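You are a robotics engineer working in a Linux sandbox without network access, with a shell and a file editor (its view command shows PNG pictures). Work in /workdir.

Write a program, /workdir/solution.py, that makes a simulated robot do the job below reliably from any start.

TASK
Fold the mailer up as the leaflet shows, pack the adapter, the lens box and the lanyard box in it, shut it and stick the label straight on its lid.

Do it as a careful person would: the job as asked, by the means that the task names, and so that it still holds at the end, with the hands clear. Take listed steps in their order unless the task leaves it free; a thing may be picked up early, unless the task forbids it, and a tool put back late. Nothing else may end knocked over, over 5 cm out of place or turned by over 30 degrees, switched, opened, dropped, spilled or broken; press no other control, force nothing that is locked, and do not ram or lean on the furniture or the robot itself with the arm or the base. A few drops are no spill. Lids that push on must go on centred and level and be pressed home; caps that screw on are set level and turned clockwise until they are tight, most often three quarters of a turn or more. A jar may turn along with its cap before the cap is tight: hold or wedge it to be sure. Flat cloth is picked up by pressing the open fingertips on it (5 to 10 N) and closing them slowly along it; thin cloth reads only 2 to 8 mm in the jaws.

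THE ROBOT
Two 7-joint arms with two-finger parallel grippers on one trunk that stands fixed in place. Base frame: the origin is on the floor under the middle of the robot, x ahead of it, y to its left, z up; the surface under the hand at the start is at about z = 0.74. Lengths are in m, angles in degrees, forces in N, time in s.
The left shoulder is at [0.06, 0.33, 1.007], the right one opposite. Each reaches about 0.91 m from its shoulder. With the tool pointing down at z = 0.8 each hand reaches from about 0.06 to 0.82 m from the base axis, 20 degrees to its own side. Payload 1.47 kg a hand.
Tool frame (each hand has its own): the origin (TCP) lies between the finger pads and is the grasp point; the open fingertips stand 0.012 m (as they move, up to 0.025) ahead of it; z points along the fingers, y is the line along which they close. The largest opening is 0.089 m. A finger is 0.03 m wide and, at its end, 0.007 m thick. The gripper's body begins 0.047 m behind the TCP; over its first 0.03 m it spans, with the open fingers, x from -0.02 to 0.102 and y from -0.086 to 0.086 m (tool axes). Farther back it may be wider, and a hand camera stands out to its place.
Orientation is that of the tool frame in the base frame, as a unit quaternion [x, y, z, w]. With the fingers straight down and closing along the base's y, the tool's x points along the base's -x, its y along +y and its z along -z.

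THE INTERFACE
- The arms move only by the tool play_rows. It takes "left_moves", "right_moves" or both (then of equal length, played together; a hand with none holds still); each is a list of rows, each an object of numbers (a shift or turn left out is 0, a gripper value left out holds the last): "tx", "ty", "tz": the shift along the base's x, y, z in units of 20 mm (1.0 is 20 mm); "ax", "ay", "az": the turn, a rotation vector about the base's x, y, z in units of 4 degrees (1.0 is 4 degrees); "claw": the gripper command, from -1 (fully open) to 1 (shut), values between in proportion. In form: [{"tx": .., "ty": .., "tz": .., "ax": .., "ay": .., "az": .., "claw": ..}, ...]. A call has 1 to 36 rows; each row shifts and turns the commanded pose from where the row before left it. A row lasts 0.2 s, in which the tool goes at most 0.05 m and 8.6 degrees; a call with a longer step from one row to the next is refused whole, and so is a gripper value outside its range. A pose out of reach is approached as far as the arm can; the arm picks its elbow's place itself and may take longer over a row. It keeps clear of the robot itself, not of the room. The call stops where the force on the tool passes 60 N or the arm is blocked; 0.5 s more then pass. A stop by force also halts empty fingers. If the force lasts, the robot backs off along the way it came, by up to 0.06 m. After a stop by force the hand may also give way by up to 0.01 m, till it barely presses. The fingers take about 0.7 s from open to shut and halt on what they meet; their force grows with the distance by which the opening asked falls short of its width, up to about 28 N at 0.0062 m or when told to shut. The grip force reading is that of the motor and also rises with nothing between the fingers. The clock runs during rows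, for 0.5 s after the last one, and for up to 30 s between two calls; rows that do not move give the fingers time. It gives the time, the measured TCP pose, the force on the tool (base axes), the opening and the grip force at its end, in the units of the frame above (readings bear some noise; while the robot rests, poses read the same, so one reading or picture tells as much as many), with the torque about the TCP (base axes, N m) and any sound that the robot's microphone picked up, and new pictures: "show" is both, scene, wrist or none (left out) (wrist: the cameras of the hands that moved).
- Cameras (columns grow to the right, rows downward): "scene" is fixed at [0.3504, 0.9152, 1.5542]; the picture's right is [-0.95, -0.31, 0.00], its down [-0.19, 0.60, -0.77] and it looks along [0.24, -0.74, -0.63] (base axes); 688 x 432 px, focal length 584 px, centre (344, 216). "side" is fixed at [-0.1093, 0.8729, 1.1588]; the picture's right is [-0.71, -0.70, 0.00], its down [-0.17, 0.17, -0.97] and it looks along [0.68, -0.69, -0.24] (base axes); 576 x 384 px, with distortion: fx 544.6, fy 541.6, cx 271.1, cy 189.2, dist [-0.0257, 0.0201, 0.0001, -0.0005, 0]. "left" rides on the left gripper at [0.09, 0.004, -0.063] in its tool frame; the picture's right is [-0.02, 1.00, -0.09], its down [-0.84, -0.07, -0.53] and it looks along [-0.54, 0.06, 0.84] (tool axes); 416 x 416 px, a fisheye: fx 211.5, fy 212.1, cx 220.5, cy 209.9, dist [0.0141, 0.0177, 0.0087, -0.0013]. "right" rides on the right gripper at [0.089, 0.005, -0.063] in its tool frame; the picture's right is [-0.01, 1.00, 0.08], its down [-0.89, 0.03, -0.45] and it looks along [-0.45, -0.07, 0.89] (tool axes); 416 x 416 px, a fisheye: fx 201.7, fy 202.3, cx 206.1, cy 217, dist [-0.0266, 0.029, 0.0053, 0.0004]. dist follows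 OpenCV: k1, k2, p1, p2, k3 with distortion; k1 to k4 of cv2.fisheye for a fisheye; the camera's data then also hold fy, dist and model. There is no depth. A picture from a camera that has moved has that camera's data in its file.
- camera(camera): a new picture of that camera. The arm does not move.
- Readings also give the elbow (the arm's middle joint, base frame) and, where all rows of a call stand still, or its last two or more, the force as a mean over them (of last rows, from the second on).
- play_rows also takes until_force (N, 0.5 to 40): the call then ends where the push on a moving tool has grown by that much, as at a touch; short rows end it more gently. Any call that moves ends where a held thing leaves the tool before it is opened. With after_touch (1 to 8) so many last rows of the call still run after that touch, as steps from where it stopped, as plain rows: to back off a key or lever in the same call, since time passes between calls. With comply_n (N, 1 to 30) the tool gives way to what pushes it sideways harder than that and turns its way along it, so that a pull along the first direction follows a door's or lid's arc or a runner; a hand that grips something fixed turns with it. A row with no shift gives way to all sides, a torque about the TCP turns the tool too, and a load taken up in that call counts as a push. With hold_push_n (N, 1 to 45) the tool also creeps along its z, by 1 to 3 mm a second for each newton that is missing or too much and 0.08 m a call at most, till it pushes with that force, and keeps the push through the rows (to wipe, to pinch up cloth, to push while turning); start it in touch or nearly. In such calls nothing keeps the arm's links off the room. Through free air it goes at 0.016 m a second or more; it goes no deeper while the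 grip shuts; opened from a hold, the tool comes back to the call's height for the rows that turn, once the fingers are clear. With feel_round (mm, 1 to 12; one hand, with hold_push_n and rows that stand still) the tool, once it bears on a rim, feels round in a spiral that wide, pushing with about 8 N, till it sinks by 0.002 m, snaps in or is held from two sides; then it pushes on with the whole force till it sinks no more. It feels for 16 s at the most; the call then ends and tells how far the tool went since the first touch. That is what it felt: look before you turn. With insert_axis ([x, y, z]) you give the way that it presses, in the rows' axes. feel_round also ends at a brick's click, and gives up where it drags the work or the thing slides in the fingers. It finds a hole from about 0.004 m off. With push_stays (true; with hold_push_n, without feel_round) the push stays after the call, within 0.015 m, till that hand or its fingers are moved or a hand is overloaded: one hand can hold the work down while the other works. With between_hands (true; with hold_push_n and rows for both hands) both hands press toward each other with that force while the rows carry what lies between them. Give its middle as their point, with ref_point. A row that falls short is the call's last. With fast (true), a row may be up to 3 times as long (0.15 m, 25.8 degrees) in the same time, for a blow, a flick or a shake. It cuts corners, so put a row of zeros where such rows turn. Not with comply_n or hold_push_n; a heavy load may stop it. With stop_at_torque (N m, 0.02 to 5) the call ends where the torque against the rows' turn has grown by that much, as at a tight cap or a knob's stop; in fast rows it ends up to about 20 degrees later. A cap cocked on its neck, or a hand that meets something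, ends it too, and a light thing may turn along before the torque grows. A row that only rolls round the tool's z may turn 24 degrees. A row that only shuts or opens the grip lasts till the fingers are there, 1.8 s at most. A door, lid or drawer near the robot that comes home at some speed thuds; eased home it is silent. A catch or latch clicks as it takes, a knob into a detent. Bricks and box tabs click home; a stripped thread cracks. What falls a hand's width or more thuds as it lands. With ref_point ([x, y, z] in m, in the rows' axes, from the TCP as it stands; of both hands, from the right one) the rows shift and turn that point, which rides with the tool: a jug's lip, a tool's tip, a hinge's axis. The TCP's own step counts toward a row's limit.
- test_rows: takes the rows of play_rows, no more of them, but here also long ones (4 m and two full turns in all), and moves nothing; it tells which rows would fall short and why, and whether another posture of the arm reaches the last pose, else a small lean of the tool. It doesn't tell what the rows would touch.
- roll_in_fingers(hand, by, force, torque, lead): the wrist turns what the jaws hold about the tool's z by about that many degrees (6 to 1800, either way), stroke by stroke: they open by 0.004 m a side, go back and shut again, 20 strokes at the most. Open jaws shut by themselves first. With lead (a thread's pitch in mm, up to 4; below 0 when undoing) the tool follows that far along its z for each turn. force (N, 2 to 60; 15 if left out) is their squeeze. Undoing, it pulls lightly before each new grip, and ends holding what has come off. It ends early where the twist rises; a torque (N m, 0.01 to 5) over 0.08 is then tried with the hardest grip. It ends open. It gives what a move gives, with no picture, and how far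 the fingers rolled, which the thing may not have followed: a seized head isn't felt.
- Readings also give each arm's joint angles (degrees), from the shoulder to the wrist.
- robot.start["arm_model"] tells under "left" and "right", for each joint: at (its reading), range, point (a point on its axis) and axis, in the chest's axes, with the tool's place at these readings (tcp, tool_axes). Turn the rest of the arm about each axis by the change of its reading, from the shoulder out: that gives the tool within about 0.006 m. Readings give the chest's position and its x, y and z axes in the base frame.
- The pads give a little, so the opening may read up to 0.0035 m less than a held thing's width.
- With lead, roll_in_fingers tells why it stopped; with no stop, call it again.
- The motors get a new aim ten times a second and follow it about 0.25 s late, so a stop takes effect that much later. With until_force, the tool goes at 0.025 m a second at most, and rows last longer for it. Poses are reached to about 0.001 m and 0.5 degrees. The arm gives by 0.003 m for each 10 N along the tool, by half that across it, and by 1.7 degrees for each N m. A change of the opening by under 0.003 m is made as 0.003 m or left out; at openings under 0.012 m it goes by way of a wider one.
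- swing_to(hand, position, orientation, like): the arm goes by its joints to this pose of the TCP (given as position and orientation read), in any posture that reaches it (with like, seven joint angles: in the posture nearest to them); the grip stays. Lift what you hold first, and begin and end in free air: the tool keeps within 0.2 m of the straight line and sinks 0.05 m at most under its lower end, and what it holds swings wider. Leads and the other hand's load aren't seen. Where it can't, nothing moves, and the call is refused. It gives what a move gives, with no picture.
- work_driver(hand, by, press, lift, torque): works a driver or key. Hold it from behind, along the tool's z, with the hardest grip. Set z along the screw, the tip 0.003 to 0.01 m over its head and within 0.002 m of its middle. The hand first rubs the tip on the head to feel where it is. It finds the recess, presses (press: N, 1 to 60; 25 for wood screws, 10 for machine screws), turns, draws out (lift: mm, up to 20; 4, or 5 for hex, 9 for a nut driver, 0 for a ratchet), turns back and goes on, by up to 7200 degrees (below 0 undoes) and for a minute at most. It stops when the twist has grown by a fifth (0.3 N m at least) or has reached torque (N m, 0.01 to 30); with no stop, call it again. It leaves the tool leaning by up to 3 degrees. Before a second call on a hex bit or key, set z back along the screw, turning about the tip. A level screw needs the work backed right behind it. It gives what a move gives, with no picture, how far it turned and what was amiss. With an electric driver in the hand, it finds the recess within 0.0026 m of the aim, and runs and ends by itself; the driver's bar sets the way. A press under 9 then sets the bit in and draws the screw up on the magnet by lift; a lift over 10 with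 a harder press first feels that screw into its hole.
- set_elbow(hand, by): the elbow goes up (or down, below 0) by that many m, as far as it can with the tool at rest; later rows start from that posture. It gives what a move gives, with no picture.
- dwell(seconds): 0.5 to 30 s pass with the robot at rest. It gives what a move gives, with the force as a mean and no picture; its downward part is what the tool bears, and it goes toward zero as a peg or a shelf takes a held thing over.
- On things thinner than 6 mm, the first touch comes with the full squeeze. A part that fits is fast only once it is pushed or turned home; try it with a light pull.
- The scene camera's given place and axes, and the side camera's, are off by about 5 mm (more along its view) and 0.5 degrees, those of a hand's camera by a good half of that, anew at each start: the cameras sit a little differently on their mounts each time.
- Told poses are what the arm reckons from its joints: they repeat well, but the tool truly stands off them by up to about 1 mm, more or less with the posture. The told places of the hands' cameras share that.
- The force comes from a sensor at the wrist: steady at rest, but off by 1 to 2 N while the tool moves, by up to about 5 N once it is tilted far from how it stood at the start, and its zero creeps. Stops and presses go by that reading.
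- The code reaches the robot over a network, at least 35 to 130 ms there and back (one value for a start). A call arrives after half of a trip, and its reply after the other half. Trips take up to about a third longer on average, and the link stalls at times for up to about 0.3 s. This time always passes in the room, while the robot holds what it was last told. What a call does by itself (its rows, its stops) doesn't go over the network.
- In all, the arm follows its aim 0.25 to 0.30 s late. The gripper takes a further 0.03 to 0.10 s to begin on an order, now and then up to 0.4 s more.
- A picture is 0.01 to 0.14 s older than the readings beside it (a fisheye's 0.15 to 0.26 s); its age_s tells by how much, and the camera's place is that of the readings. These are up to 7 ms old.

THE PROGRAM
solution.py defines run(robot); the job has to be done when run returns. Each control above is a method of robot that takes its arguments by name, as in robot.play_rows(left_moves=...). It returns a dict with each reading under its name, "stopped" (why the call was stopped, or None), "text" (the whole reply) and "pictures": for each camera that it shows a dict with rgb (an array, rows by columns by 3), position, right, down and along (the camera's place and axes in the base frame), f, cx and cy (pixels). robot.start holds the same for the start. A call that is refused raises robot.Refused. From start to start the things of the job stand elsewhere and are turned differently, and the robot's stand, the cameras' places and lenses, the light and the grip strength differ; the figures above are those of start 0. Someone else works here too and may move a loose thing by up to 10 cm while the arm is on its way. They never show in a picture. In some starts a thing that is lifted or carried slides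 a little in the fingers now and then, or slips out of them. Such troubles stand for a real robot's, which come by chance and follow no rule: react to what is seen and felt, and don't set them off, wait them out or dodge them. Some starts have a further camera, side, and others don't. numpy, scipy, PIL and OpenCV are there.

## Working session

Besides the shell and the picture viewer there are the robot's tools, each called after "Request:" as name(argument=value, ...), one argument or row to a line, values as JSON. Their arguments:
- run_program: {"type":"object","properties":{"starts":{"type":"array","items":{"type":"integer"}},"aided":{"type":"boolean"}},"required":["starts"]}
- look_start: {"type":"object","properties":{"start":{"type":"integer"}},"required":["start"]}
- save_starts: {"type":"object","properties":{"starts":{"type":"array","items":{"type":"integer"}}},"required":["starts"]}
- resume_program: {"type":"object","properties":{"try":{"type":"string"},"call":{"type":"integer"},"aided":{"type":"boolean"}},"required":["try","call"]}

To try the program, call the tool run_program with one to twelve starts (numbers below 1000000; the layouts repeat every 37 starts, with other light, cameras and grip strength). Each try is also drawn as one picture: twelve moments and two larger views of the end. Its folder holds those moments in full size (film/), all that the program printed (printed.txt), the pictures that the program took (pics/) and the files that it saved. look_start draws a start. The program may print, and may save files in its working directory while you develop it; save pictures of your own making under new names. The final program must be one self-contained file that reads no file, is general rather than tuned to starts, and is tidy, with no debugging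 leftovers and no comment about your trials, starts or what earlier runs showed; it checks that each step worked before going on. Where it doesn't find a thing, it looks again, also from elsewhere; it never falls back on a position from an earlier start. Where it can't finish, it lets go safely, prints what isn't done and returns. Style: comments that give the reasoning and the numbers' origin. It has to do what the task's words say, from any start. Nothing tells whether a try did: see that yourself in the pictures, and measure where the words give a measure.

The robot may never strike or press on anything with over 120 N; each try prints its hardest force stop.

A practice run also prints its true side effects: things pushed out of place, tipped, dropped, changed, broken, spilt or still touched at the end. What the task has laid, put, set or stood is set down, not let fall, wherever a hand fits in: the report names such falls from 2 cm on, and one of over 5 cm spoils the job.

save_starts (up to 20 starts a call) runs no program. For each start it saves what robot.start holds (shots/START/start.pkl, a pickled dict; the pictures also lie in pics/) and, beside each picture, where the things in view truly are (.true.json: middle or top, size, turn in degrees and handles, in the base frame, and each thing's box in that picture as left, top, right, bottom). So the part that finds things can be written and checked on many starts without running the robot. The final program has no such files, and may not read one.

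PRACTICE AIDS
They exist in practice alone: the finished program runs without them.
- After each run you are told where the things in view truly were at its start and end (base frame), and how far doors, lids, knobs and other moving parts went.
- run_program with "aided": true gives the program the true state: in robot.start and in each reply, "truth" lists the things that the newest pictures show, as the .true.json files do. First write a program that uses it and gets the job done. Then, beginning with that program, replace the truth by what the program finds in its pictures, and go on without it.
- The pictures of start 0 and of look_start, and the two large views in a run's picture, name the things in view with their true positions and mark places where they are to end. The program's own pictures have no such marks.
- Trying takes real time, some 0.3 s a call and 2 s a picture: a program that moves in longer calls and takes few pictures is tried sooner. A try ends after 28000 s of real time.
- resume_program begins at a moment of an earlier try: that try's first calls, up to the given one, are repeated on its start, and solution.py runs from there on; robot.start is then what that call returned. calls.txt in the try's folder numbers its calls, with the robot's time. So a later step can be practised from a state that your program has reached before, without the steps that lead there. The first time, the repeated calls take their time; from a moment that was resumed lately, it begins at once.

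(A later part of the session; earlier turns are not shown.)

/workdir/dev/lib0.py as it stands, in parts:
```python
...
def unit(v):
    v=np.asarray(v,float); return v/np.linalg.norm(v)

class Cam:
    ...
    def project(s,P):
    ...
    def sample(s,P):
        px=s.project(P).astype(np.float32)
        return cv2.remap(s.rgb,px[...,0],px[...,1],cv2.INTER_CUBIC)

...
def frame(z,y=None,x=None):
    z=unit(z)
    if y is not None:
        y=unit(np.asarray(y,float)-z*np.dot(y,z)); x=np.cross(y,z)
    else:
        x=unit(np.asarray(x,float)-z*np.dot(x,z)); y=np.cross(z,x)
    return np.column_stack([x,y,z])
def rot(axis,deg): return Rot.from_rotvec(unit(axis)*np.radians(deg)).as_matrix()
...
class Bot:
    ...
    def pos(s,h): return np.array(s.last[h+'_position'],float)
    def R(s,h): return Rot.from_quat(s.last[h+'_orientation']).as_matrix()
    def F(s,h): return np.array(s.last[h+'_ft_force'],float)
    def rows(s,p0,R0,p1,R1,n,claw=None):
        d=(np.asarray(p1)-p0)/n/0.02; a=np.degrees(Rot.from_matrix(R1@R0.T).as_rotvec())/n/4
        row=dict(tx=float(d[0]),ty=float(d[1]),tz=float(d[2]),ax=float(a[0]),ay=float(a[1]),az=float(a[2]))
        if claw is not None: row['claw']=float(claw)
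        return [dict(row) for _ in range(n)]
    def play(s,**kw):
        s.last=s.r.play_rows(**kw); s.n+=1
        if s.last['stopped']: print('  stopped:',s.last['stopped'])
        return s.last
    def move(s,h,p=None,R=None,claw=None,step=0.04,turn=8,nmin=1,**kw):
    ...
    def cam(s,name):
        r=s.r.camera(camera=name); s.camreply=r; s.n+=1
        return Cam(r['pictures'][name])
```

View /workdir/tmp/a.png

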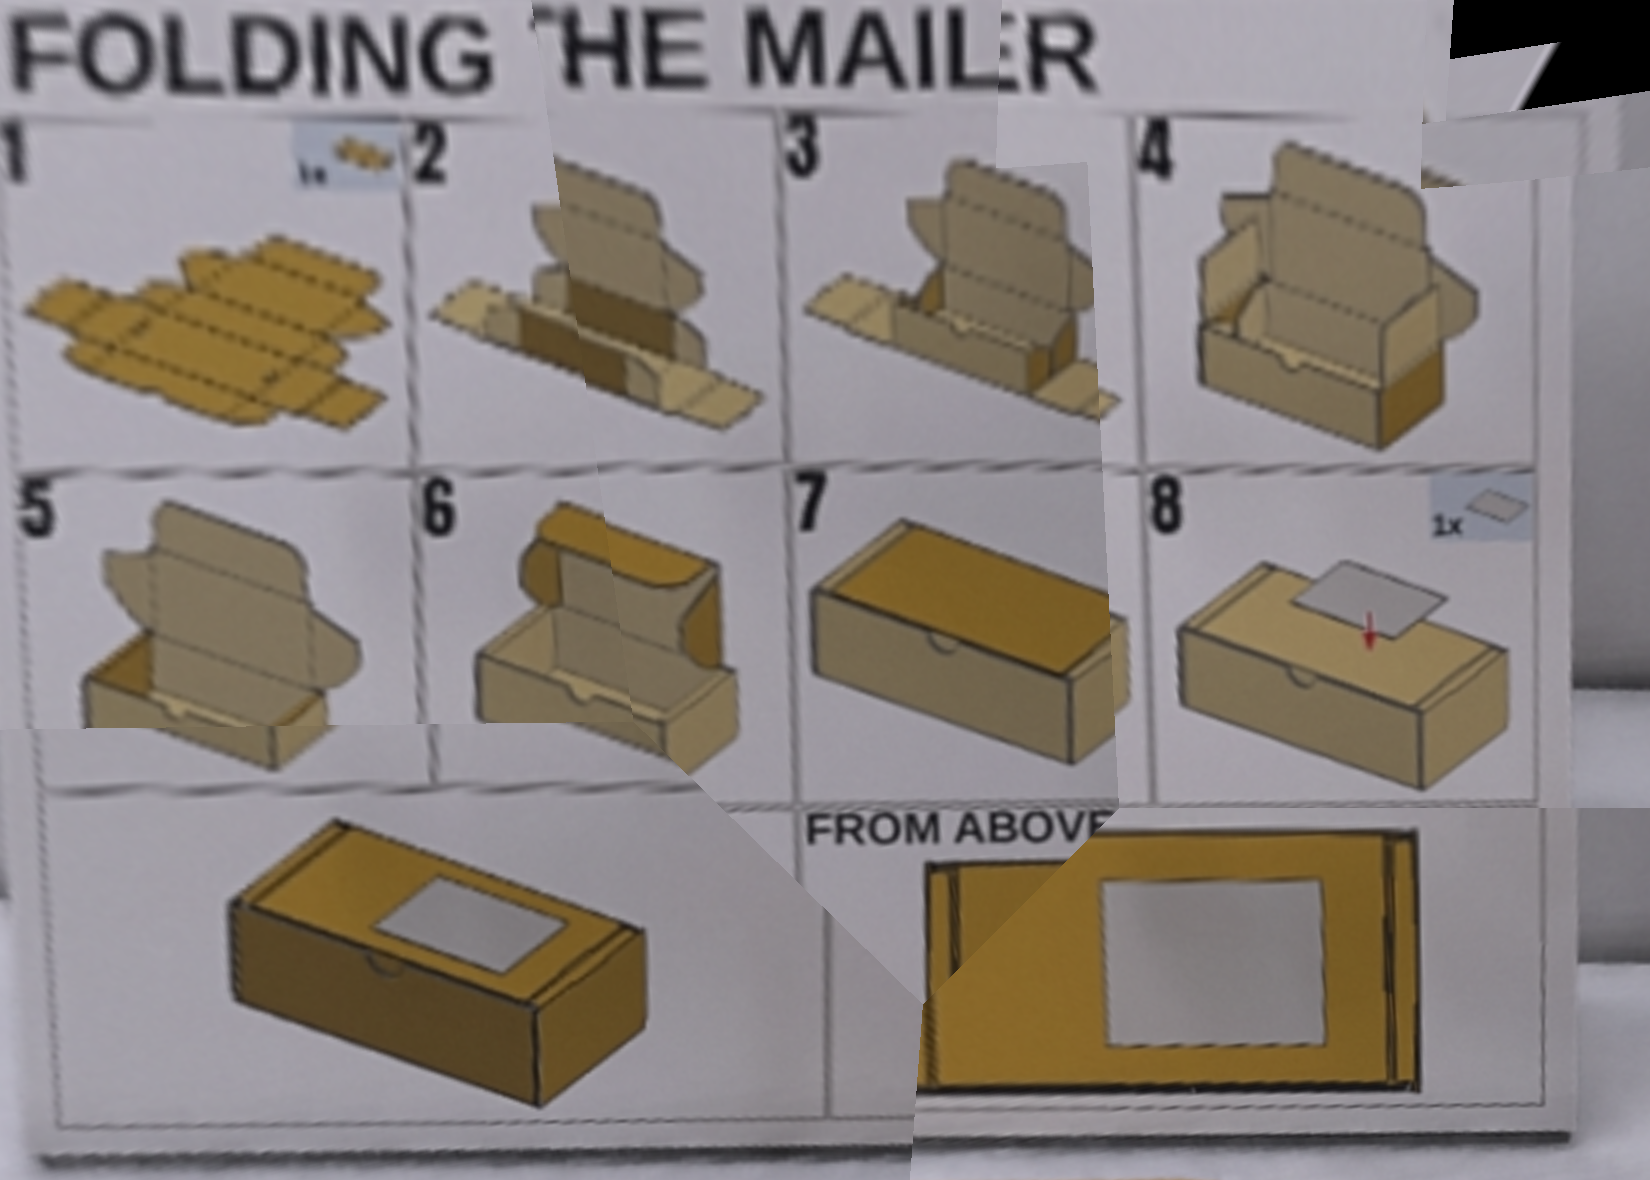

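```bash
cd /workdir; cat > dev/mont.py <<'E'
import sys,glob,json
from PIL import Image, ImageDraw
import numpy as np
def mont(fs,out,cols=3,scale=1.0,crop=None):
    ims=[]
    for f in fs:
        im=Image.open(f).convert('RGB') if isinstance(f,str) else Image.fromarray(f)
        if crop: im=im.crop(crop)
        if scale!=1: im=im.resize((int(im.width*scale),int(im.height*scale)),Image.LANCZOS)
        if isinstance(f,str): ImageDraw.Draw(im).text((3,3),f.split('/')[-1],fill=(255,0,0))
        ims.append(im)
    w=max(i.width for i in ims);h=max(i.height for i in ims)
    M=Image.new('RGB',(w*min(cols,len(ims)),h*((len(ims)+cols-1)//cols)))
    for i,im in enumerate(ims): M.paste(im,(w*(i%cols),h*(i//cols)))
    M.save(out)
if __name__=='__main__':
    import argparse
    a=argparse.ArgumentParser();a.add_argument('fs',nargs='+');a.add_argument('-o',default='/workdir/tmp/a.png');a.add_argument('-c',type=int,default=3);a.add_argument('-s',type=float,default=1);a.add_argument('-b',default=None)
    a=a.parse_args(); mont(a.fs,a.o,a.c,a.s,tuple(map(int,a.b.split(','))) if a.b else None)
E
cd runs/003_start0/pics; python3 /workdir/dev/mont.py 016_right.png 021_right.png 026_right.png 029_right.png 031_right.png 036_right.png -s 1.3; python3 /workdir/dev/mont.py 039_side.png 04*_side.png 051_side.png -o /workdir/tmp/b.png -b 130,0,410,330 -s 1.6
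```

```text
(no output)
```

View /workdir/tmp/a.png

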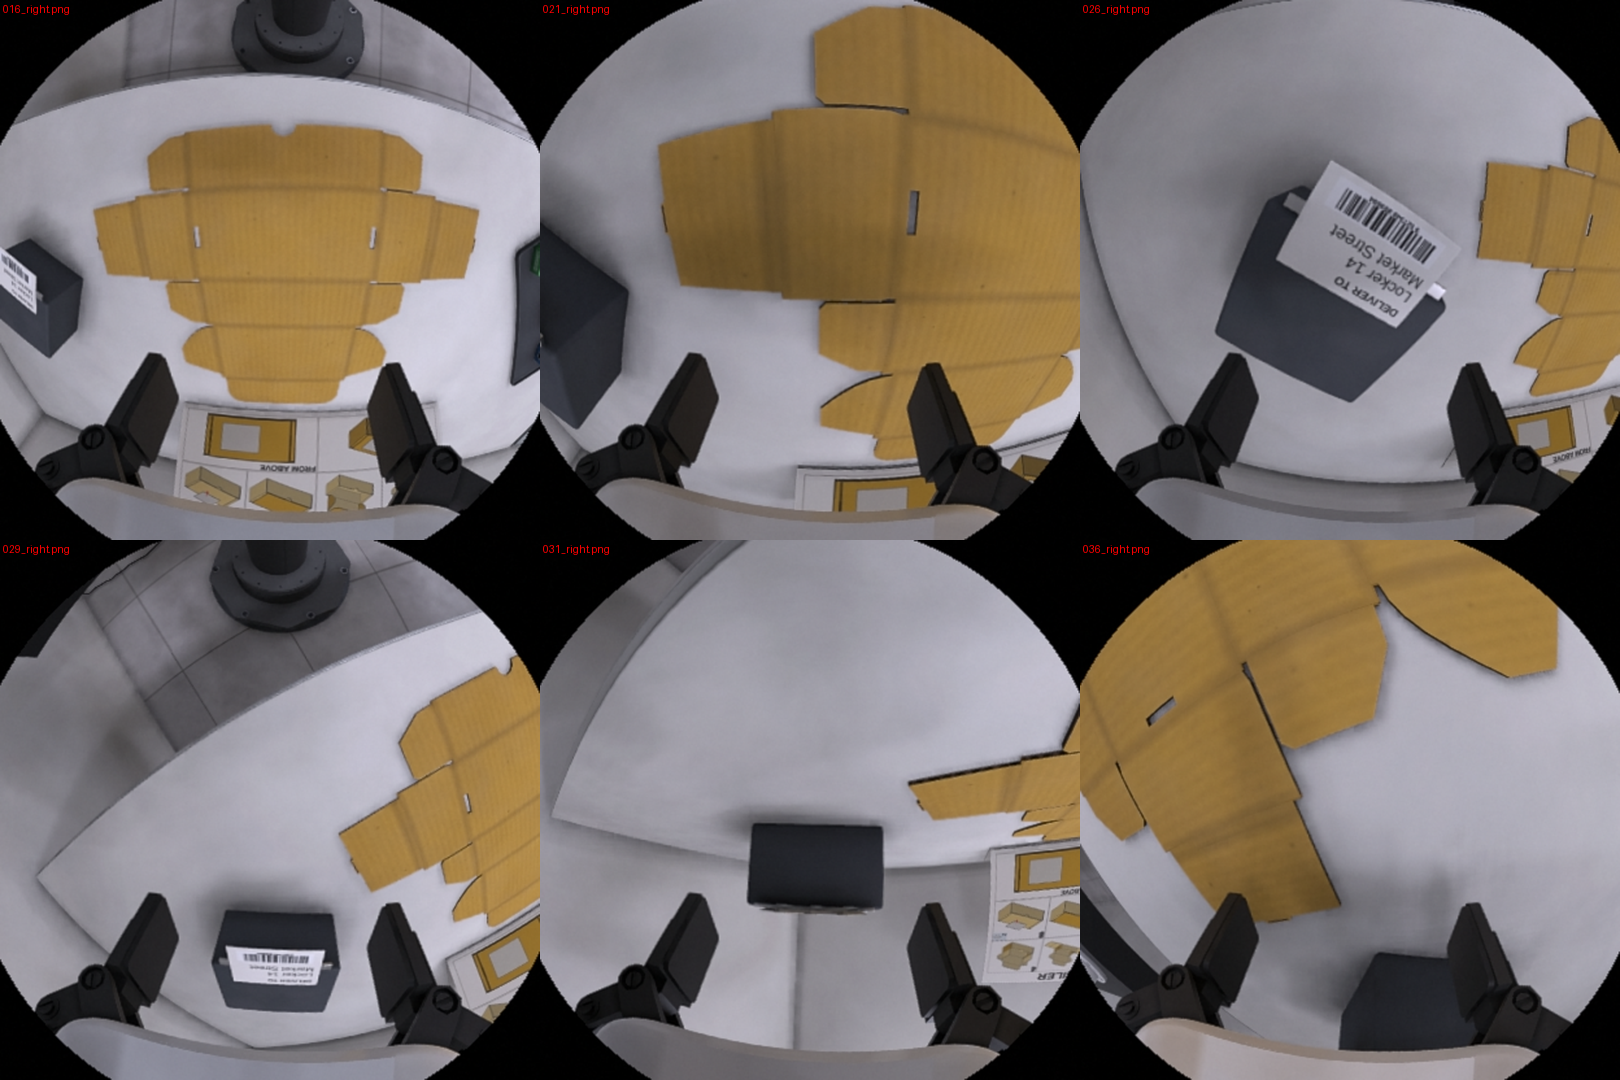

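View /workdir/tmp/b.png

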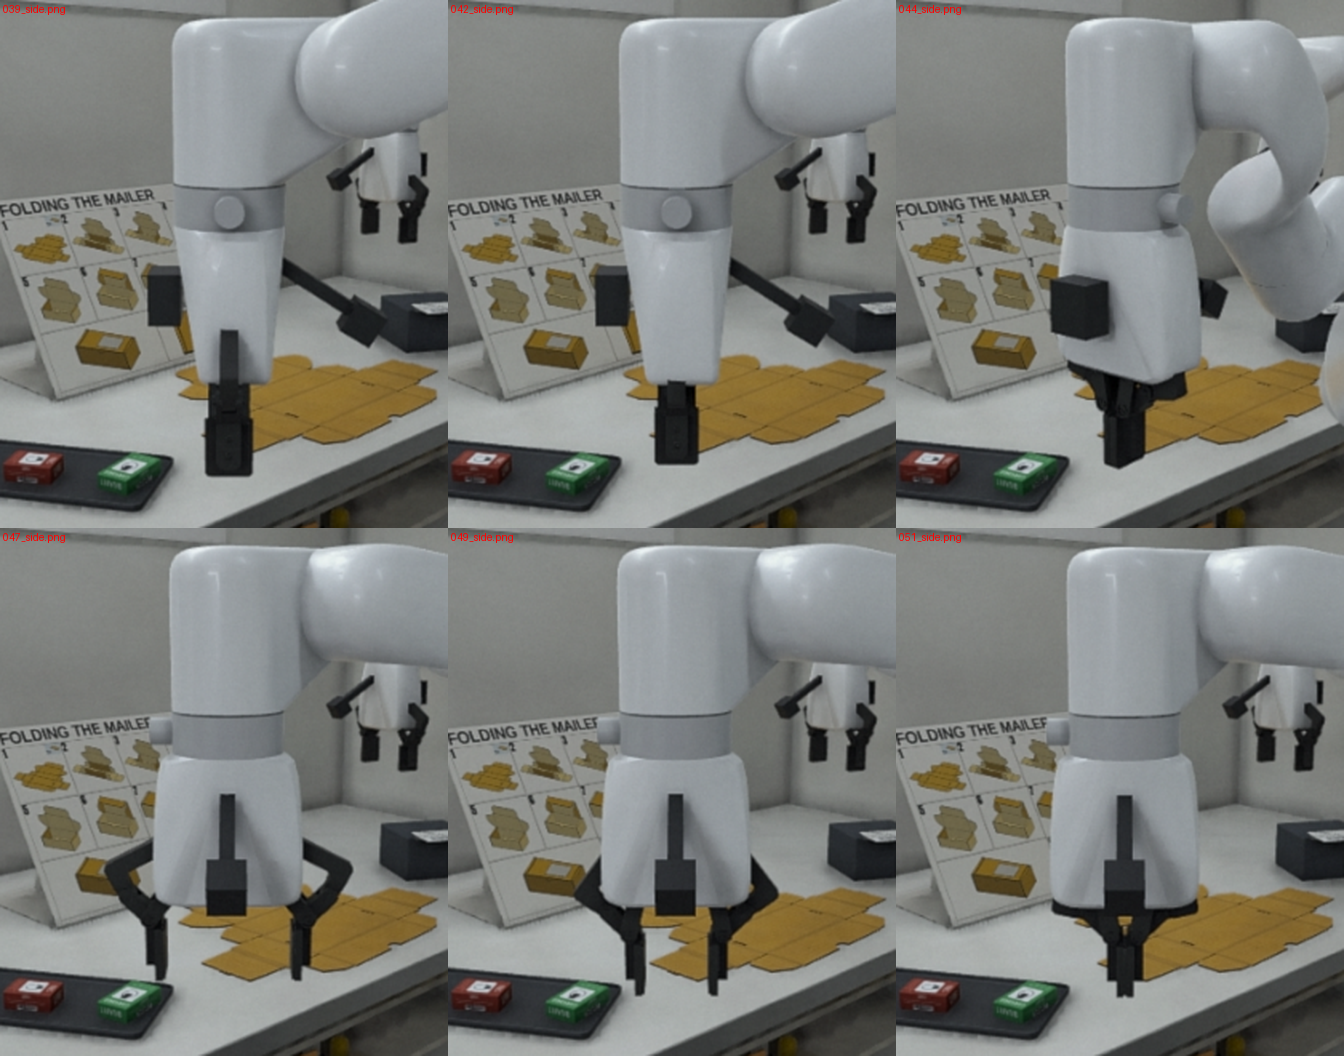

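```bash
cd /workdir/dev; cat > util.py <<'E'
from lib0 import *
import glob,json
from PIL import Image
def load(f):
    d=json.load(open(f[:-4]+'.json')); d['rgb']=np.array(Image.open(f).convert('RGB')); return Cam(d)
def grid(out,u0,u1,v0,v1,sc,step=10):
    out=np.ascontiguousarray(out); g=out.copy()
    for u in range(int(np.ceil(u0/step))*step,int(u1),step):
        x=int(round((u-u0)*sc)); cv2.line(g,(x,0),(x,out.shape[0]),(0,0,255) if u%50 else (255,0,0),1)
    for v in range(int(np.ceil(v0/step))*step,int(v1),step):
        y=int(round((v1-v)*sc)); cv2.line(g,(0,y),(out.shape[1],y),(0,0,255) if v%50 else (255,0,0),1)
    out=cv2.addWeighted(out,0.75,g,0.25,0)
    for u in range(int(np.ceil(u0/step))*step,int(u1),step): cv2.putText(out,str(u),(int((u-u0)*sc)-8,10),0,0.35,(255,0,0))
    for v in range(int(np.ceil(v0/step))*step,int(v1),step): cv2.putText(out,str(v),(0,int((v1-v)*sc)+3),0,0.35,(255,0,0))
    return out
E
cat > t.py <<'E'
from util import *
D='/workdir/runs/003_start0/pics/'
a=np.radians(-89.0);U=np.array([np.cos(a),np.sin(a),0]);V=np.array([-np.sin(a),np.cos(a),0]);O=np.array([0.5846,-0.0468,0.7428])
sc=3.2;u0,u1,v0,v1=-20,225,-115,255
u,v=np.meshgrid(np.arange(u0,u1,1/sc),np.arange(v1,v0,-1/sc))
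P=O+(u[...,None]*U+v[...,None]*V)/1000
best=np.full(u.shape,9.);out=np.zeros(u.shape+(3,),np.uint8)
for f in ['016','018','021','023']:
    c=load(D+f+'_right.png');d=np.linalg.norm(P-c.p,axis=-1);px=c.project(P); d=d*d/(c.p[2]-0.743)
    d[(px[...,1]>265)&((px[...,0]<145)|(px[...,0]>280))]=9; d[px[...,1]>370]=9; d[np.linalg.norm(px-c.c,axis=-1)>195]=9
    m=d<best;best[m]=d[m];out[m]=c.sample(P)[m]
A=grid(out,u0,u1,v0,v1,sc)
outs=[]
for f,ang in (('047',-46),('051',-46),('042',-46)):
    c=load(D+f+'_side.png'); Y=rot([0,0,1],ang)@[0,1,0]
    a0,a1,b0,b1=-112,100,-30,93
    u,v=np.meshgrid(np.arange(a0,a1,1/sc),np.arange(b1,b0,-1/sc))
    im=c.sample(np.array([0.3,0.45,0.92])+(u[...,None]*Y+v[...,None]*np.array([0,0,1]))/1000)
    outs.append(grid((255*(im/255.)**0.6).astype(np.uint8),a0,a1,b0,b1,sc))
B=np.vstack(outs);h=min(len(A),len(B))
Image.fromarray(np.hstack([A[:h],B[:h]])).save('/workdir/tmp/a.png')
E
python3 t.py
```

```text
(no output)
```

View /workdir/tmp/a.png

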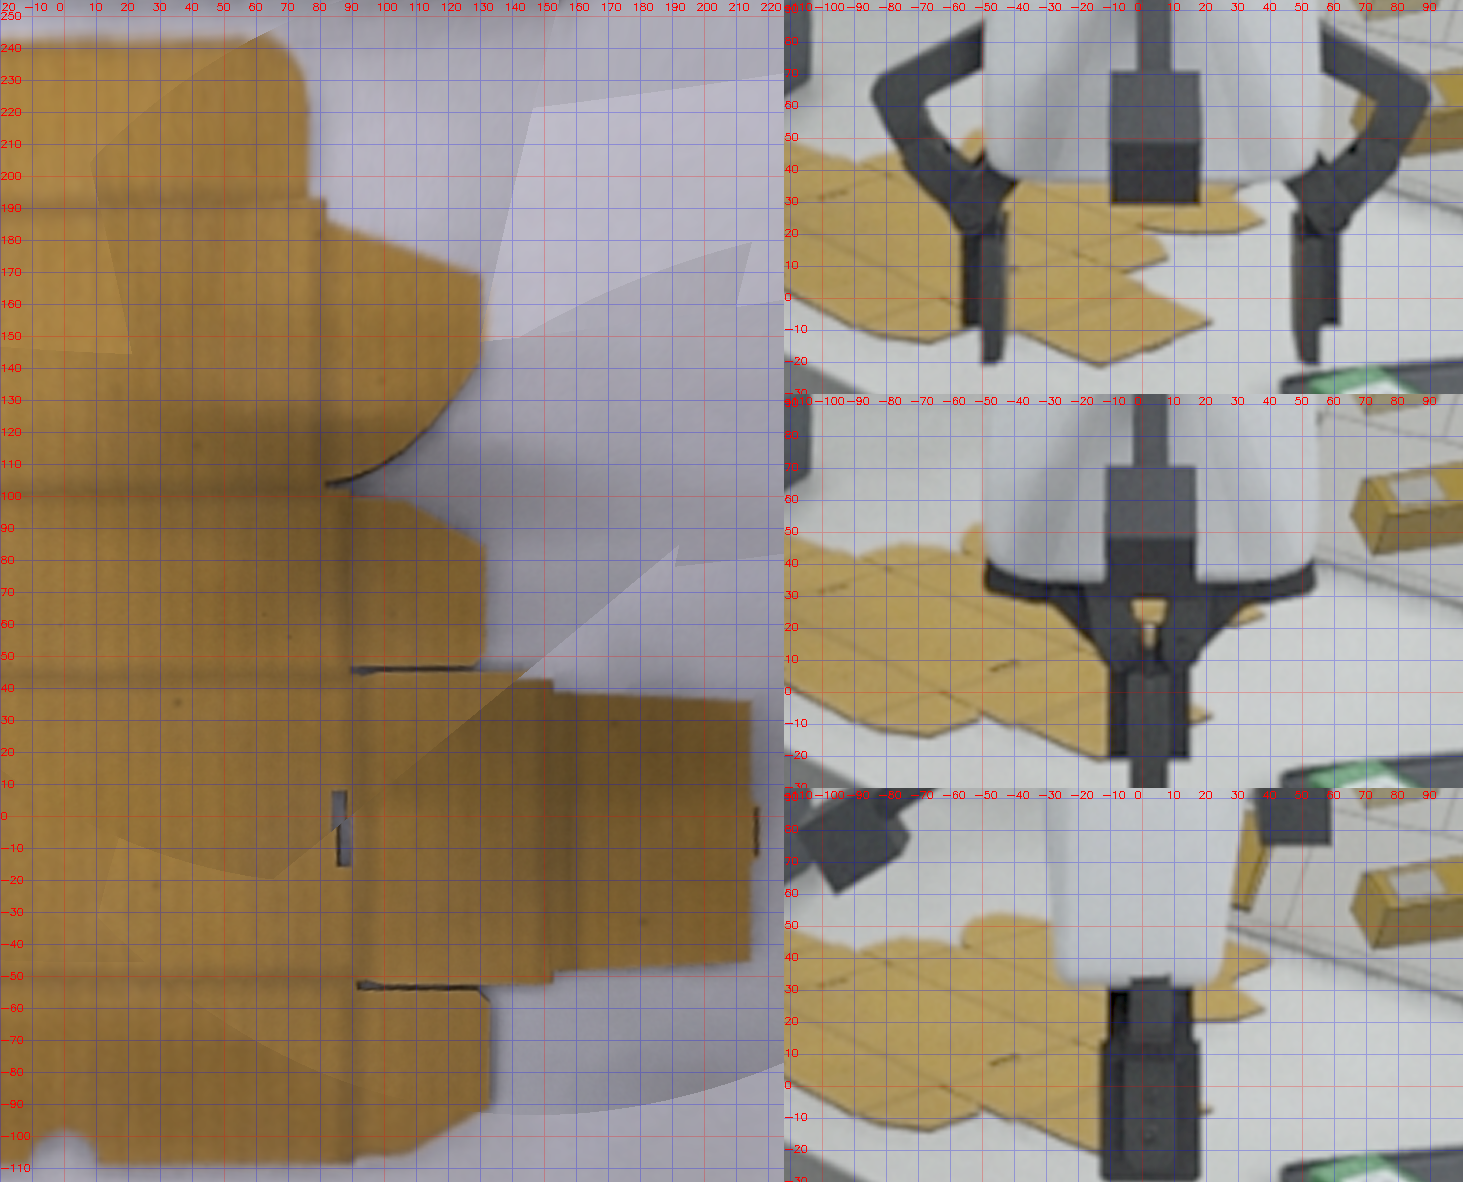

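```bash
cd /workdir/dev; cat >> lib0.py <<'E'

SHORT={'front wall':'F','back wall':'B','lid':'lid','tuck flap':'tuck'}
def short(n):
    n=n[7:]
    return SHORT.get(n) or ''.join(w[0] for w in n.split()).upper()
def tr(b,rep=None):
    T={t['name']:t for t in (rep or b.last).get('truth',[])}
    m=T.get('mailer',{})
    return f"M{m.get('centre')} y{m.get('yaw')} t{m.get('tilt')} "+' '.join(f"{short(n)}={t['now']:.0f}" for n,t in sorted(T.items()) if 'now' in t and abs(t['now'])>0.4)
class MF:
    "mailer frame, mm"
    def __init__(s,O,yaw): s.O=np.array(O,float); s.Rm=rot([0,0,1],yaw)
    def P(s,u,v,z): return s.O+s.Rm@np.array([u,v,z])/1000
    def inv(s,p): return s.Rm.T@(p-s.O)*1000
def mf_truth(rep,z=None):
    T={t['name']:t for t in rep['truth']}
    G={'mailer':(0,0),'mailer front wall':(0,-46.5),'mailer back wall':(0,46.5),'mailer right outer wall':(93.3,0),'mailer left outer wall':(-93.3,0)}
    m=T['mailer']; yaw=m['yaw']; Rm=rot([0,0,1],yaw)
    O=np.mean([np.array(T[n].get('pivot',T[n]['centre']))-Rm@np.array([*g,0])/1000 for n,g in G.items() if n in T],0)
    O[2]=m['foot_top_z'][0] if z is None else z
    return MF(O,yaw)
np.set_printoptions(precision=1,suppress=True,linewidth=200)
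E
cat > e2.py <<'E'
def run(robot):
    t0=time.time()
    b=Bot(robot); M=mf_truth(robot.start)
    def tip(h): return M.inv(b.pos(h)+b.R(h)[:,2]*0.025)
    def rep(s): print(s,'L',tip('left'),M.Rm.T@b.F('left'),'R',tip('right'),M.Rm.T@b.F('right'),tr(b))
    RL=M.Rm@frame([0,0,-1],x=[-1,0,0]); RR=M.Rm@frame([0,0,-1],x=[1,0,0])
    b.last=robot.swing_to(hand='right',position=list(M.P(60,-115,200)),orientation=list(Rot.from_matrix(RR).as_quat()),like=[20,20,0,90,0,70,120])
    b.last=robot.swing_to(hand='left',position=list(M.P(-150,0,200)),orientation=list(Rot.from_matrix(RL).as_quat()),like=[-20,20,0,90,0,70,-120])
    print(b.last['text'])
    b.move('left',M.P(-150,0,40),RL,claw=-0.3,nmin=5)
    b.move('left',M.P(-150,0,15),RL,step=0.002,until_force=4); rep('touch'); print(b.last['text'][-300:])
    b.play(left_moves=[{}]*4,hold_push_n=25,push_stays=True); rep('hold')
    b.move('right',M.P(30,-118,35),RR,claw=1,nmin=5); rep('over')
    b.move('right',M.P(30,-118,15),RR,step=0.001,until_force=3); rep('table')
    b.play(right_moves=[{}]*3); rep('still')
    b.play(right_moves=[{'tz':0.05},{},{}]); rep('up1')
    z=b.pos('right')[2]
    p=M.P(30,-105,0);p[2]=z
    b.move('right',p,RR,step=0.0007,until_force=4); rep('edge')
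    b.play(right_moves=[{}]*3,show='both'); rep('still')
    L=58
    prev=np.zeros(3)
    for a in (3,6,10,15,20,30,40,50,60):
        d=np.array([0,L*(1-np.cos(np.radians(a))),L*np.sin(np.radians(a))]); d[1]+=a/30
        b.play(right_moves=b.rows(M.Rm@prev/1000,RR,M.Rm@d/1000,RR,2)+[{},{}]); prev=d; rep(a)
    b.cam('side');b.cam('left')
    b.play(right_moves=b.rows(np.zeros(3),RR,M.Rm@[0,-0.05,0],RR,5)+[{},{}]); rep('rel')
    b.last=robot.dwell(seconds=5); rep('5s')
    print(time.time()-t0)
E
cat lib0.py e2.py > ../solution.py
```

```text
(no output)
```

Request:
run_program(
  starts=[0],
  aided=true,
)

```text
start 0: the program ran to its end; ended at 47 s after 24 calls; force stops 0; side effects: wo box left side is still touched; wo box left roll is still touched; wo box left inner is still touched; picture: runs/004_start0/film.png
truly, at the start (base frame, m): mailer middle [0.585, -0.047, 0.741], turned -89.0 degrees; adapter middle [0.747, 0.438, 0.756], turned 23.0 degrees; mailer inside top [0.589, -0.047, 0.743], turned -89.0 degrees; lens box middle [0.664, 0.383, 0.754], turned 123.0 degrees; lanyard box middle [0.58, 0.317, 0.752], turned 15.0 degrees; label middle [0.601, -0.356, 0.815], turned -122.0 degrees; mailer front wall middle [0.509, -0.048, 0.741], turned to 0.0 degrees (shut 90.0, open 0.0); mailer right outer wall middle [0.586, -0.169, 0.741], turned to -0.0 degrees (shut 90.0, open 0.0); mailer right front ear middle [0.512, -0.158, 0.741], turned to -0.0 degrees (shut 90.0, open 0.0); mailer back wall middle [0.66, -0.045, 0.741], turned to -0.0 degrees (shut 90.0, open 0.0); mailer right wall top middle [0.587, -0.201, 0.741], turned to -0.0 degrees (shut 90.0, open 0.0); mailer right back ear middle [0.66, -0.155,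 0.741], turned to 0.0 degrees (shut 90.0, open 0.0); mailer right inner wall middle [0.587, -0.233, 0.741], turned to -0.0 degrees (shut 90.0, open 0.0); mailer left front ear middle [0.509, 0.062, 0.741], turned to -0.0 degrees (shut 90.0, open 0.0); mailer left outer wall middle [0.583, 0.076, 0.741], turned to -0.0 degrees (shut 90.0, open 0.0); mailer lid middle [0.734, -0.044, 0.741], turned to -0.0 degrees (shut 90.0, open 0.0)
truly, at the end (base frame, m): mailer middle [0.585, -0.047, 0.741], turned -89.0 degrees; adapter middle [0.747, 0.438, 0.756], turned 23.0 degrees; mailer inside top [0.589, -0.047, 0.743], turned -89.0 degrees; lens box middle [0.664, 0.383, 0.754], turned 123.0 degrees; lanyard box middle [0.58, 0.317, 0.752], turned 15.0 degrees; label middle [0.601, -0.356, 0.815], turned -122.0 degrees; mailer left wall top middle [0.583, 0.108, 0.741], turned to 0.1 degrees (shut 90.0, open 0.0); mailer left outer wall middle [0.583, 0.076, 0.741], turned to -0.0 degrees (shut 90.0, open 0.0); mailer left inner wall middle [0.582, 0.14, 0.741], turned to -0.0 degrees (shut 90.0, open 0.0); mailer left back ear middle [0.657, 0.064, 0.741], turned to 0.0 degrees (shut 90.0, open 0.0); mailer left front ear middle [0.509, 0.062, 0.741], turned to 0.0 degrees (shut 90.0, open 0.0); mailer front wall middle [0.51, -0.048, 0.741], turned to 0.0 degrees (shut 90.0, open 0.0); mailer right front ear middle [0.513, -0.158, 0.741], turned to 0.0 degrees (shut 90.0, open 0.0); mailer left lid wing middle [0.733, 0.058, 0.741], turned to 0.0 degrees (shut 90.0, open 0.0); mailer back wall middle [0.661, -0.046, 0.741], turned to -0.0 degrees (shut 90.0, open 0.0); mailer right outer wall middle [0.587, -0.169, 0.741], turned to -0.0 degrees (shut 90.0, open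 0.0)
truly, parts that move: mailer front wall turns from 90 (shut) to 0 (open) degrees: 0 at the start, 0 to 0 on the way, 0 at the end; mailer right outer wall turns from 90 (shut) to 0 (open) degrees: -0 at the start, -0 to -0 on the way, -0 at the end; mailer right front ear turns from 90 (shut) to 0 (open) degrees: -0 at the start, -0 to -0 on the way, 0 at the end; mailer back wall turns from 90 (shut) to 0 (open) degrees: -0 at the start, -0 to -0 on the way, -0 at the end; mailer right wall top turns from 90 (shut) to 0 (open) degrees: -0 at the start, -0 to -0 on the way, -0 at the end; mailer right back ear turns from 90 (shut) to 0 (open) degrees: 0 at the start, 0 to 0 on the way, 0 at the end; mailer right inner wall turns from 90 (shut) to 0 (open) degrees: -0 at the start, -0 to -0 on the way, -0 at the end; mailer left front ear turns from 90 (shut) to 0 (open) degrees: -0 at the start, -0 to -0 on the way, 0 at the end
 -115.3  175.3] [ 0.1 -0.1  0.1] M[0.585, -0.047, 0.741] y-89.0 t0 
over L [-149.7    0.7   -1.6] [-0.9 -6.5 24.8] R [  30.  -118.1    9.7] [0. 0. 0.] M[0.585, -0.047, 0.741] y-89.0 t0 
  stopped: stopped in row 13 (right hand): the force on the tool changed by as much as was asked; the commanded pose now lies on the row's line, as far along as the tool got
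table L [-149.7    0.8   -1.6] [-0.6 -6.9 24.5] R [  29.7 -118.6   -0.7] [ 0.3 -0.1  0. ] M[0.585, -0.047, 0.741] y-89.0 t0 
still L [-149.7    0.8   -1.6] [-0.5 -6.8 24.5] R [  29.7 -118.4   -0.6] [ 0.2 -0.1  0.1] M[0.585, -0.047, 0.741] y-89.0 t0 
up1 L [-149.7    0.8   -1.6] [-0.7 -6.7 24.4] R [  29.7 -118.4   -0.6] [-0.  -0.1  0. ] M[0.585, -0.047, 0.741] y-89.0 t0 
  stopped: stopped in row 15 (right hand): the force on the tool changed by as much as was asked; the commanded pose now lies on the row's line, as far along as the tool got
edge L [-149.7    0.8   -1.6] [-0.4 -6.9 24.7] R [  30.  -108.7    1.4] [0.  1.1 2.4] M[0.585, -0.047, 0.741] y-89.0 t0 
still L [-149.7    0.8   -1.5] [-0.5 -6.6 24.7] R [  30.  -109.2    0.9] [0.3 0.3 3.3] M[0.585, -0.047, 0.741] y-89.0 t0 
3 L [-149.7    0.8   -1.6] [-0.4 -6.9 24.6] R [  30.  -109.9    2.4] [-0.2 -0.1 -0.1] M[0.585, -0.047, 0.741] y-89.0 t0 
6 L [-149.7    0.8   -1.6] [-0.6 -6.6 24.4] R [  29.7 -109.2    5.9] [ 0.2 -0.3 -0.5] M[0.585, -0.047, 0.741] y-89.0 t0 
10 L [-149.7    0.8   -1.6] [-0.5 -6.8 24.5] R [  30.6 -108.7   10. ] [-0.1 -0.3 -0.2] M[0.585, -0.047, 0.741] y-89.0 t0 
15 L [-149.7    0.8   -1.6] [-0.6 -6.6 24.3] R [  30.2 -107.6   15.2] [-0.1 -0.2  0. ] M[0.585, -0.047, 0.741] y-89.0 t0 
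20 L [-149.7    0.8   -1.6] [-0.6 -6.7 24.5] R [  30.7 -105.6   20.1] [-0.2 -0.2 -0.4] M[0.585, -0.047, 0.741] y-89.0 t0 
30 L [-149.7    0.8   -1.6] [-0.6 -6.7 24.5] R [  30.4 -101.2   29.3] [ 0.1 -0.2 -0.2] M[0.585, -0.047, 0.741] y-89.0 t0 
40 L [-149.7    0.8   -1.6] [-0.5 -6.7 24.6] R [ 30.7 -95.1  36.4] [-0.  -0.1  0. ] M[0.585, -0.047, 0.741] y-89.0 t0 
50 L [-149.7    0.9   -1.6] [-0.6 -6.8 24.5] R [ 29.8 -87.7  44.6] [ 0.2 -0.1  0. ] M[0.585, -0.047, 0.741] y-89.0 t0 
60 L [-149.7    0.9   -1.5] [-0.8 -6.6 24.7] R [ 30.2 -78.7  50. ] [-0.1 -0.5  0. ] M[0.585, -0.047, 0.741] y-89.0 t0 
rel L [-149.7    0.9   -1.5] [-0.7 -6.7 24.7] R [  30.6 -129.1   50.3] [-0.1 -0.2  0.1] M[0.585, -0.047, 0.741] y-89.0 t0 
5s L [-149.7    0.9   -1.5] [-0.5 -6.5 24.6] R [  30.6 -129.    50.2] [-0.2 -0.2 -0.1] M[0.585, -0.047, 0.741] y-89.0 t0 
60.27782320976257
```

```bash
cd /workdir; d=$(ls -d runs/* | tail -1); cat $d/printed.txt | head -40
```

```text
clock: 9.1
left_position: [0.5823, 0.1036, 0.9391]
left_orientation: [0.701, 0.713, -0.001, 0.001]
left_ft_force: [0.0, 0.1, 0.4]
left_ft_torque: [-0.02, 0.0, 0.0]
left_gripper_width: 0.0888
left_grasp_force: 0.0
left_joint angles: [-101.0, -65.7, 85.7, 90.3, 65.7, 93.8, 78.0]
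left_elbow: [0.162, 0.079, 1.1309]
right_position: [0.471, -0.1087, 0.9402]
right_orientation: [0.713, -0.701, 0.0, 0.001]
right_ft_force: [-0.4, 0.2, 0.2]
right_ft_torque: [-0.04, -0.07, 0.0]
right_gripper_width: 0.0888
right_grasp_force: 0.0
right_joint angles: [13.1, 1.2, 15.3, 120.1, -0.3, 58.8, 117.6]
right_elbow: [0.1121, -0.3041, 1.2989]
chest position: [-0.0001, -0.0002, 1.0069]
chest axes: [[1.0, 0.0, 0.0], [0.0, 1.0, 0.0], [0.0, 0.0, 1.0]]
  stopped: stopped in row 11 (left hand): the force on the tool changed by as much as was asked; the commanded pose now lies on the row's line, as far along as the tool got
touch L [-150.    -0.1   -1. ] [-0.4 -0.2  0.6] R [  60.1 -114.8  175.2] [ 0.2 -0.2  0.1] M[0.585, -0.047, 0.741] y-89.0 t0 
he tool's z of: [280.0, -100.0]
chest position: [-0.0001, -0.0002, 1.0069]
chest axes: [[1.0, 0.0, 0.0], [0.0, 1.0, 0.0], [0.0, 0.0, 1.0]]
stopped in row 11 (left hand): the force on the tool changed by as much as was asked; the commanded pose now lies on the row's line, as far along as the tool got
hold L [-149.7    0.8   -1.6] [-0.3 -8.  24.4] R [  60.  -115.3  175.3] [ 0.1 -0.1  0.1] M[0.585, -0.047, 0.741] y-89.0 t0 
over L [-149.7    0.7   -1.6] [-0.9 -6.5 24.8] R [  30.  -118.1    9.7] [0. 0. 0.] M[0.585, -0.047, 0.741] y-89.0 t0 
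  stopped: stopped in row 13 (right hand): the force on the tool changed by as much as was asked; the commanded pose now lies on the row's line, as far along as the tool got
table L [-149.7    0.8   -1.6] [-0.6 -6.9 24.5] R [  29.7 -118.6   -0.7] [ 0.3 -0.1  0. ] M[0.585, -0.047, 0.741] y-89.0 t0 
still L [-149.7    0.8   -1.6] [-0.5 -6.8 24.5] R [  29.7 -118.4   -0.6] [ 0.2 -0.1  0.1] M[0.585, -0.047, 0.741] y-89.0 t0 
up1 L [-149.7    0.8   -1.6] [-0.7 -6.7 24.4] R [  29.7 -118.4   -0.6] [-0.  -0.1  0. ] M[0.585, -0.047, 0.741] y-89.0 t0 
  stopped: stopped in row 15 (right hand): the force on the tool changed by as much as was asked; the commanded pose now lies on the row's line, as far along as the tool got
edge L [-149.7    0.8   -1.6] [-0.4 -6.9 24.7] R [  30.  -108.7    1.4] [0.  1.1 2.4] M[0.585, -0.047, 0.741] y-89.0 t0 
still L [-149.7    0.8   -1.5] [-0.5 -6.6 24.7] R [  30.  -109.2    0.9] [0.3 0.3 3.3] M[0.585, -0.047, 0.741] y-89.0 t0 
3 L [-149.7    0.8   -1.6] [-0.4 -6.9 24.6] R [  30.  -109.9    2.4] [-0.2 -0.1 -0.1] M[0.585, -0.047, 0.741] y-89.0 t0 
6 L [-149.7    0.8   -1.6] [-0.6 -6.6 24.4] R [  29.7 -109.2    5.9] [ 0.2 -0.3 -0.5] M[0.585, -0.047, 0.741] y-89.0 t0 
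10 L [-149.7    0.8   -1.6] [-0.5 -6.8 24.5] R [  30.6 -108.7   10. ] [-0.1 -0.3 -0.2] M[0.585, -0.047, 0.741] y-89.0 t0 
15 L [-149.7    0.8   -1.6] [-0.6 -6.6 24.3] R [  30.2 -107.6   15.2] [-0.1 -0.2  0. ] M[0.585, -0.047, 0.741] y-89.0 t0 
20 L [-149.7    0.8   -1.6] [-0.6 -6.7 24.5] R [  30.7 -105.6   20.1] [-0.2 -0.2 -0.4] M[0.585, -0.047, 0.741] y-89.0 t0 
30 L [-149.7    0.8   -1.6] [-0.6 -6.7 24.5] R [  30.4 -101.2   29.3] [ 0.1 -0.2 -0.2] M[0.585, -0.047, 0.741] y-89.0 t0 
```

```bash
cd /workdir/dev; cat >> lib0.py <<'E'

WMAX=0.0888
def tiplen(w): return 0.012-0.04204+np.sqrt(0.055**2-(0.035465-(WMAX-w)/2)**2)
def claw_of(w): return float(np.clip(1-2*w/WMAX,-1,1))
def slerp(R0,R1,t): return Rot.from_rotvec(Rot.from_matrix(R1@R0.T).as_rotvec()*t).as_matrix()@R0
class Bot2(Bot):
    """tracks the commanded pose; waypoints are (p, R, w[, n])"""
    def __init__(s,robot):
        Bot.__init__(s,robot); s.cmd={}; s.w={}
        for h in('left','right'): s.sync(h); s.w[h]=s.last[h+'_gripper_width']
    def sync(s,h): s.cmd[h]=(s.pos(h),s.R(h))
    def swing(s,h,p,R,like=None):
        kw={} if like is None else dict(like=[float(x) for x in like])
        s.last=s.r.swing_to(hand=h,position=[float(x) for x in p],orientation=[float(x) for x in Rot.from_matrix(R).as_quat()],**kw); s.n+=1
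        s.cmd[h]=(np.array(p),R)
    def dense(s,h,wps,step,turn):
        p0,R0=s.cmd[h]; w0=s.w[h]; out=[]
        for wp in wps:
            p,R,w=wp[:3]
            p=p0 if p is None else np.asarray(p,float); R=R0 if R is None else R; w=w0 if w is None else w
            n=int(max(wp[3] if len(wp)>3 else 1,np.ceil(np.linalg.norm(p-p0)/step-1e-6),np.ceil(np.degrees(Rot.from_matrix(R@R0.T).magnitude())/turn-1e-6)))
            for i in range(1,n+1): out.append((p0+(p-p0)*i/n,slerp(R0,R,i/n),w0+(w-w0)*i/n))
            p0,R0,w0=p,R,w
        return out
    def go(s,left=None,right=None,step=0.04,turn=8,**kw):
        D={h:s.dense(h,w,step,turn) for h,w in(('left',left),('right',right)) if w}
        n=max(len(d) for d in D.values())
        for d in D.values(): d+=[d[-1]]*(n-len(d))
        for i in range(0,n,36):
            args={}
            for h,d in D.items():
                p0,R0=s.cmd[h]; w0=s.w[h]; rows=[]
                for p,R,w in d[i:i+36]:
                    rows+=s.rows(p0,R0,p,R,1,claw_of(w) if abs(w-w0)>1e-7 else None); p0,R0,w0=p,R,w
                args[h+'_moves']=rows
            r=s.play(**args,**kw)
            for h,d in D.items():
                seg=[s.cmd[h]+(s.w[h],)]+d[i:i+36]
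                if r['stopped']:
                    import re
                    m=re.search(r'in row (\d+)',r['stopped']); k=int(m.group(1)) if m else len(seg)-1
                    a,c=seg[k-1],seg[k]; e=c[0]-a[0]
                    if "row's line" in r['stopped'] and np.linalg.norm(e)>1e-6:
                        e=unit(e); s.cmd[h]=(a[0]+e*np.dot(s.pos(h)-a[0],e),c[1])
                    else: s.sync(h)
                    s.w[h]=c[2]
                else:
                    s.cmd[h]=seg[-1][:2]; s.w[h]=seg[-1][2]
                    if 'hold_push_n' in kw:
                        p,R=s.cmd[h]; e=unit(kw.get('insert_axis',R[:,2])); s.cmd[h]=(p+e*np.dot(s.pos(h)-p,e),R)
            if r['stopped']: break
        return r
def at(P,R,w,side=0,n=1,x=0):
    "waypoint that puts the fingertip (pad edge of finger `side`) at P"
    return (P-R@np.array([x,side*w/2,tiplen(w)]),R,w,n)
STILL=(None,None,None,2)
E
cat > e2.py <<'E'
def run(robot):
    t0=time.time()
    b=Bot2(robot); M=mf_truth(robot.start)
    def tip(h,side=0): w=b.last[h+'_gripper_width']; return M.inv(b.pos(h)+b.R(h)@[0,side*w/2,tiplen(w)])
    def rep(s): print(b.n,s,'L',tip('left'),M.Rm.T@b.F('left'),'R',tip('right',1),'err',M.Rm.T@(b.pos('right')-b.cmd['right'][0])*1000,M.Rm.T@b.F('right'),tr(b))
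    RL=M.Rm@frame([0,0,-1],x=[-1,0,0])
    def RR(t): return M.Rm@rot([1,0,0],t)@frame([0,0,-1],x=[1,0,0])
    b.swing('right',M.P(60,-115,200),RR(8),like=[20,20,0,90,0,70,120])
    b.swing('left',M.P(-150,0,200),RL,like=[-20,20,0,90,0,70,-120])
    b.go(left=[at(M.P(-125,0,12),RL,0.06,n=5)])
    b.go(left=[at(M.P(-125,0,-2),RL,0.06)],step=0.002,until_force=4)
    b.go(left=[STILL]*2,hold_push_n=30,push_stays=True); rep('hold')
    U=10
    b.go(right=[at(M.P(U,-112,100),RR(8),WMAX,1),at(M.P(U,-112,8),RR(8),WMAX,1)]); rep('over')
    b.go(right=[at(M.P(U,-112,-1.2),RR(8),WMAX,1),STILL],step=0.002); rep('table')
    b.go(right=[at(M.P(U,-107,-1.2),RR(8),WMAX,1),STILL],step=0.002); rep('slide')
    b.go(right=[at(M.P(U,-103,-1.2),RR(8),WMAX,1),STILL],step=0.002); rep('edge')
    L=56.5
    for a in (3,6,10,15,20,30,40,50,60):
        r=L-a/20
        b.go(right=[at(M.P(U,-46.5-r*np.cos(np.radians(a)),r*np.sin(np.radians(a))),RR(8+a/4),WMAX,1),STILL],step=0.003); rep(a)
    b.cam('side');b.cam('left')
    for a in (60,75,90,100,110,120,130):
        r=48; A=np.radians(a)
        b.go(right=[at(M.P(U,-46.5-r*np.cos(A)-1.5,1.5+r*np.sin(A)),RR(0),WMAX,1),STILL],step=0.005); rep(a)
        b.go(right=[at(M.P(U,-106,1.5+r*np.sin(A)),RR(0),WMAX,1),STILL],step=0.01); rep('rel')
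        b.go(right=[at(M.P(U,-106,20),RR(0),WMAX,1)],step=0.01)
    b.last=robot.dwell(seconds=10); rep('10s')
    print(time.time()-t0)
E
cat lib0.py e2.py > ../solution.py
```

```text
(no output)
```

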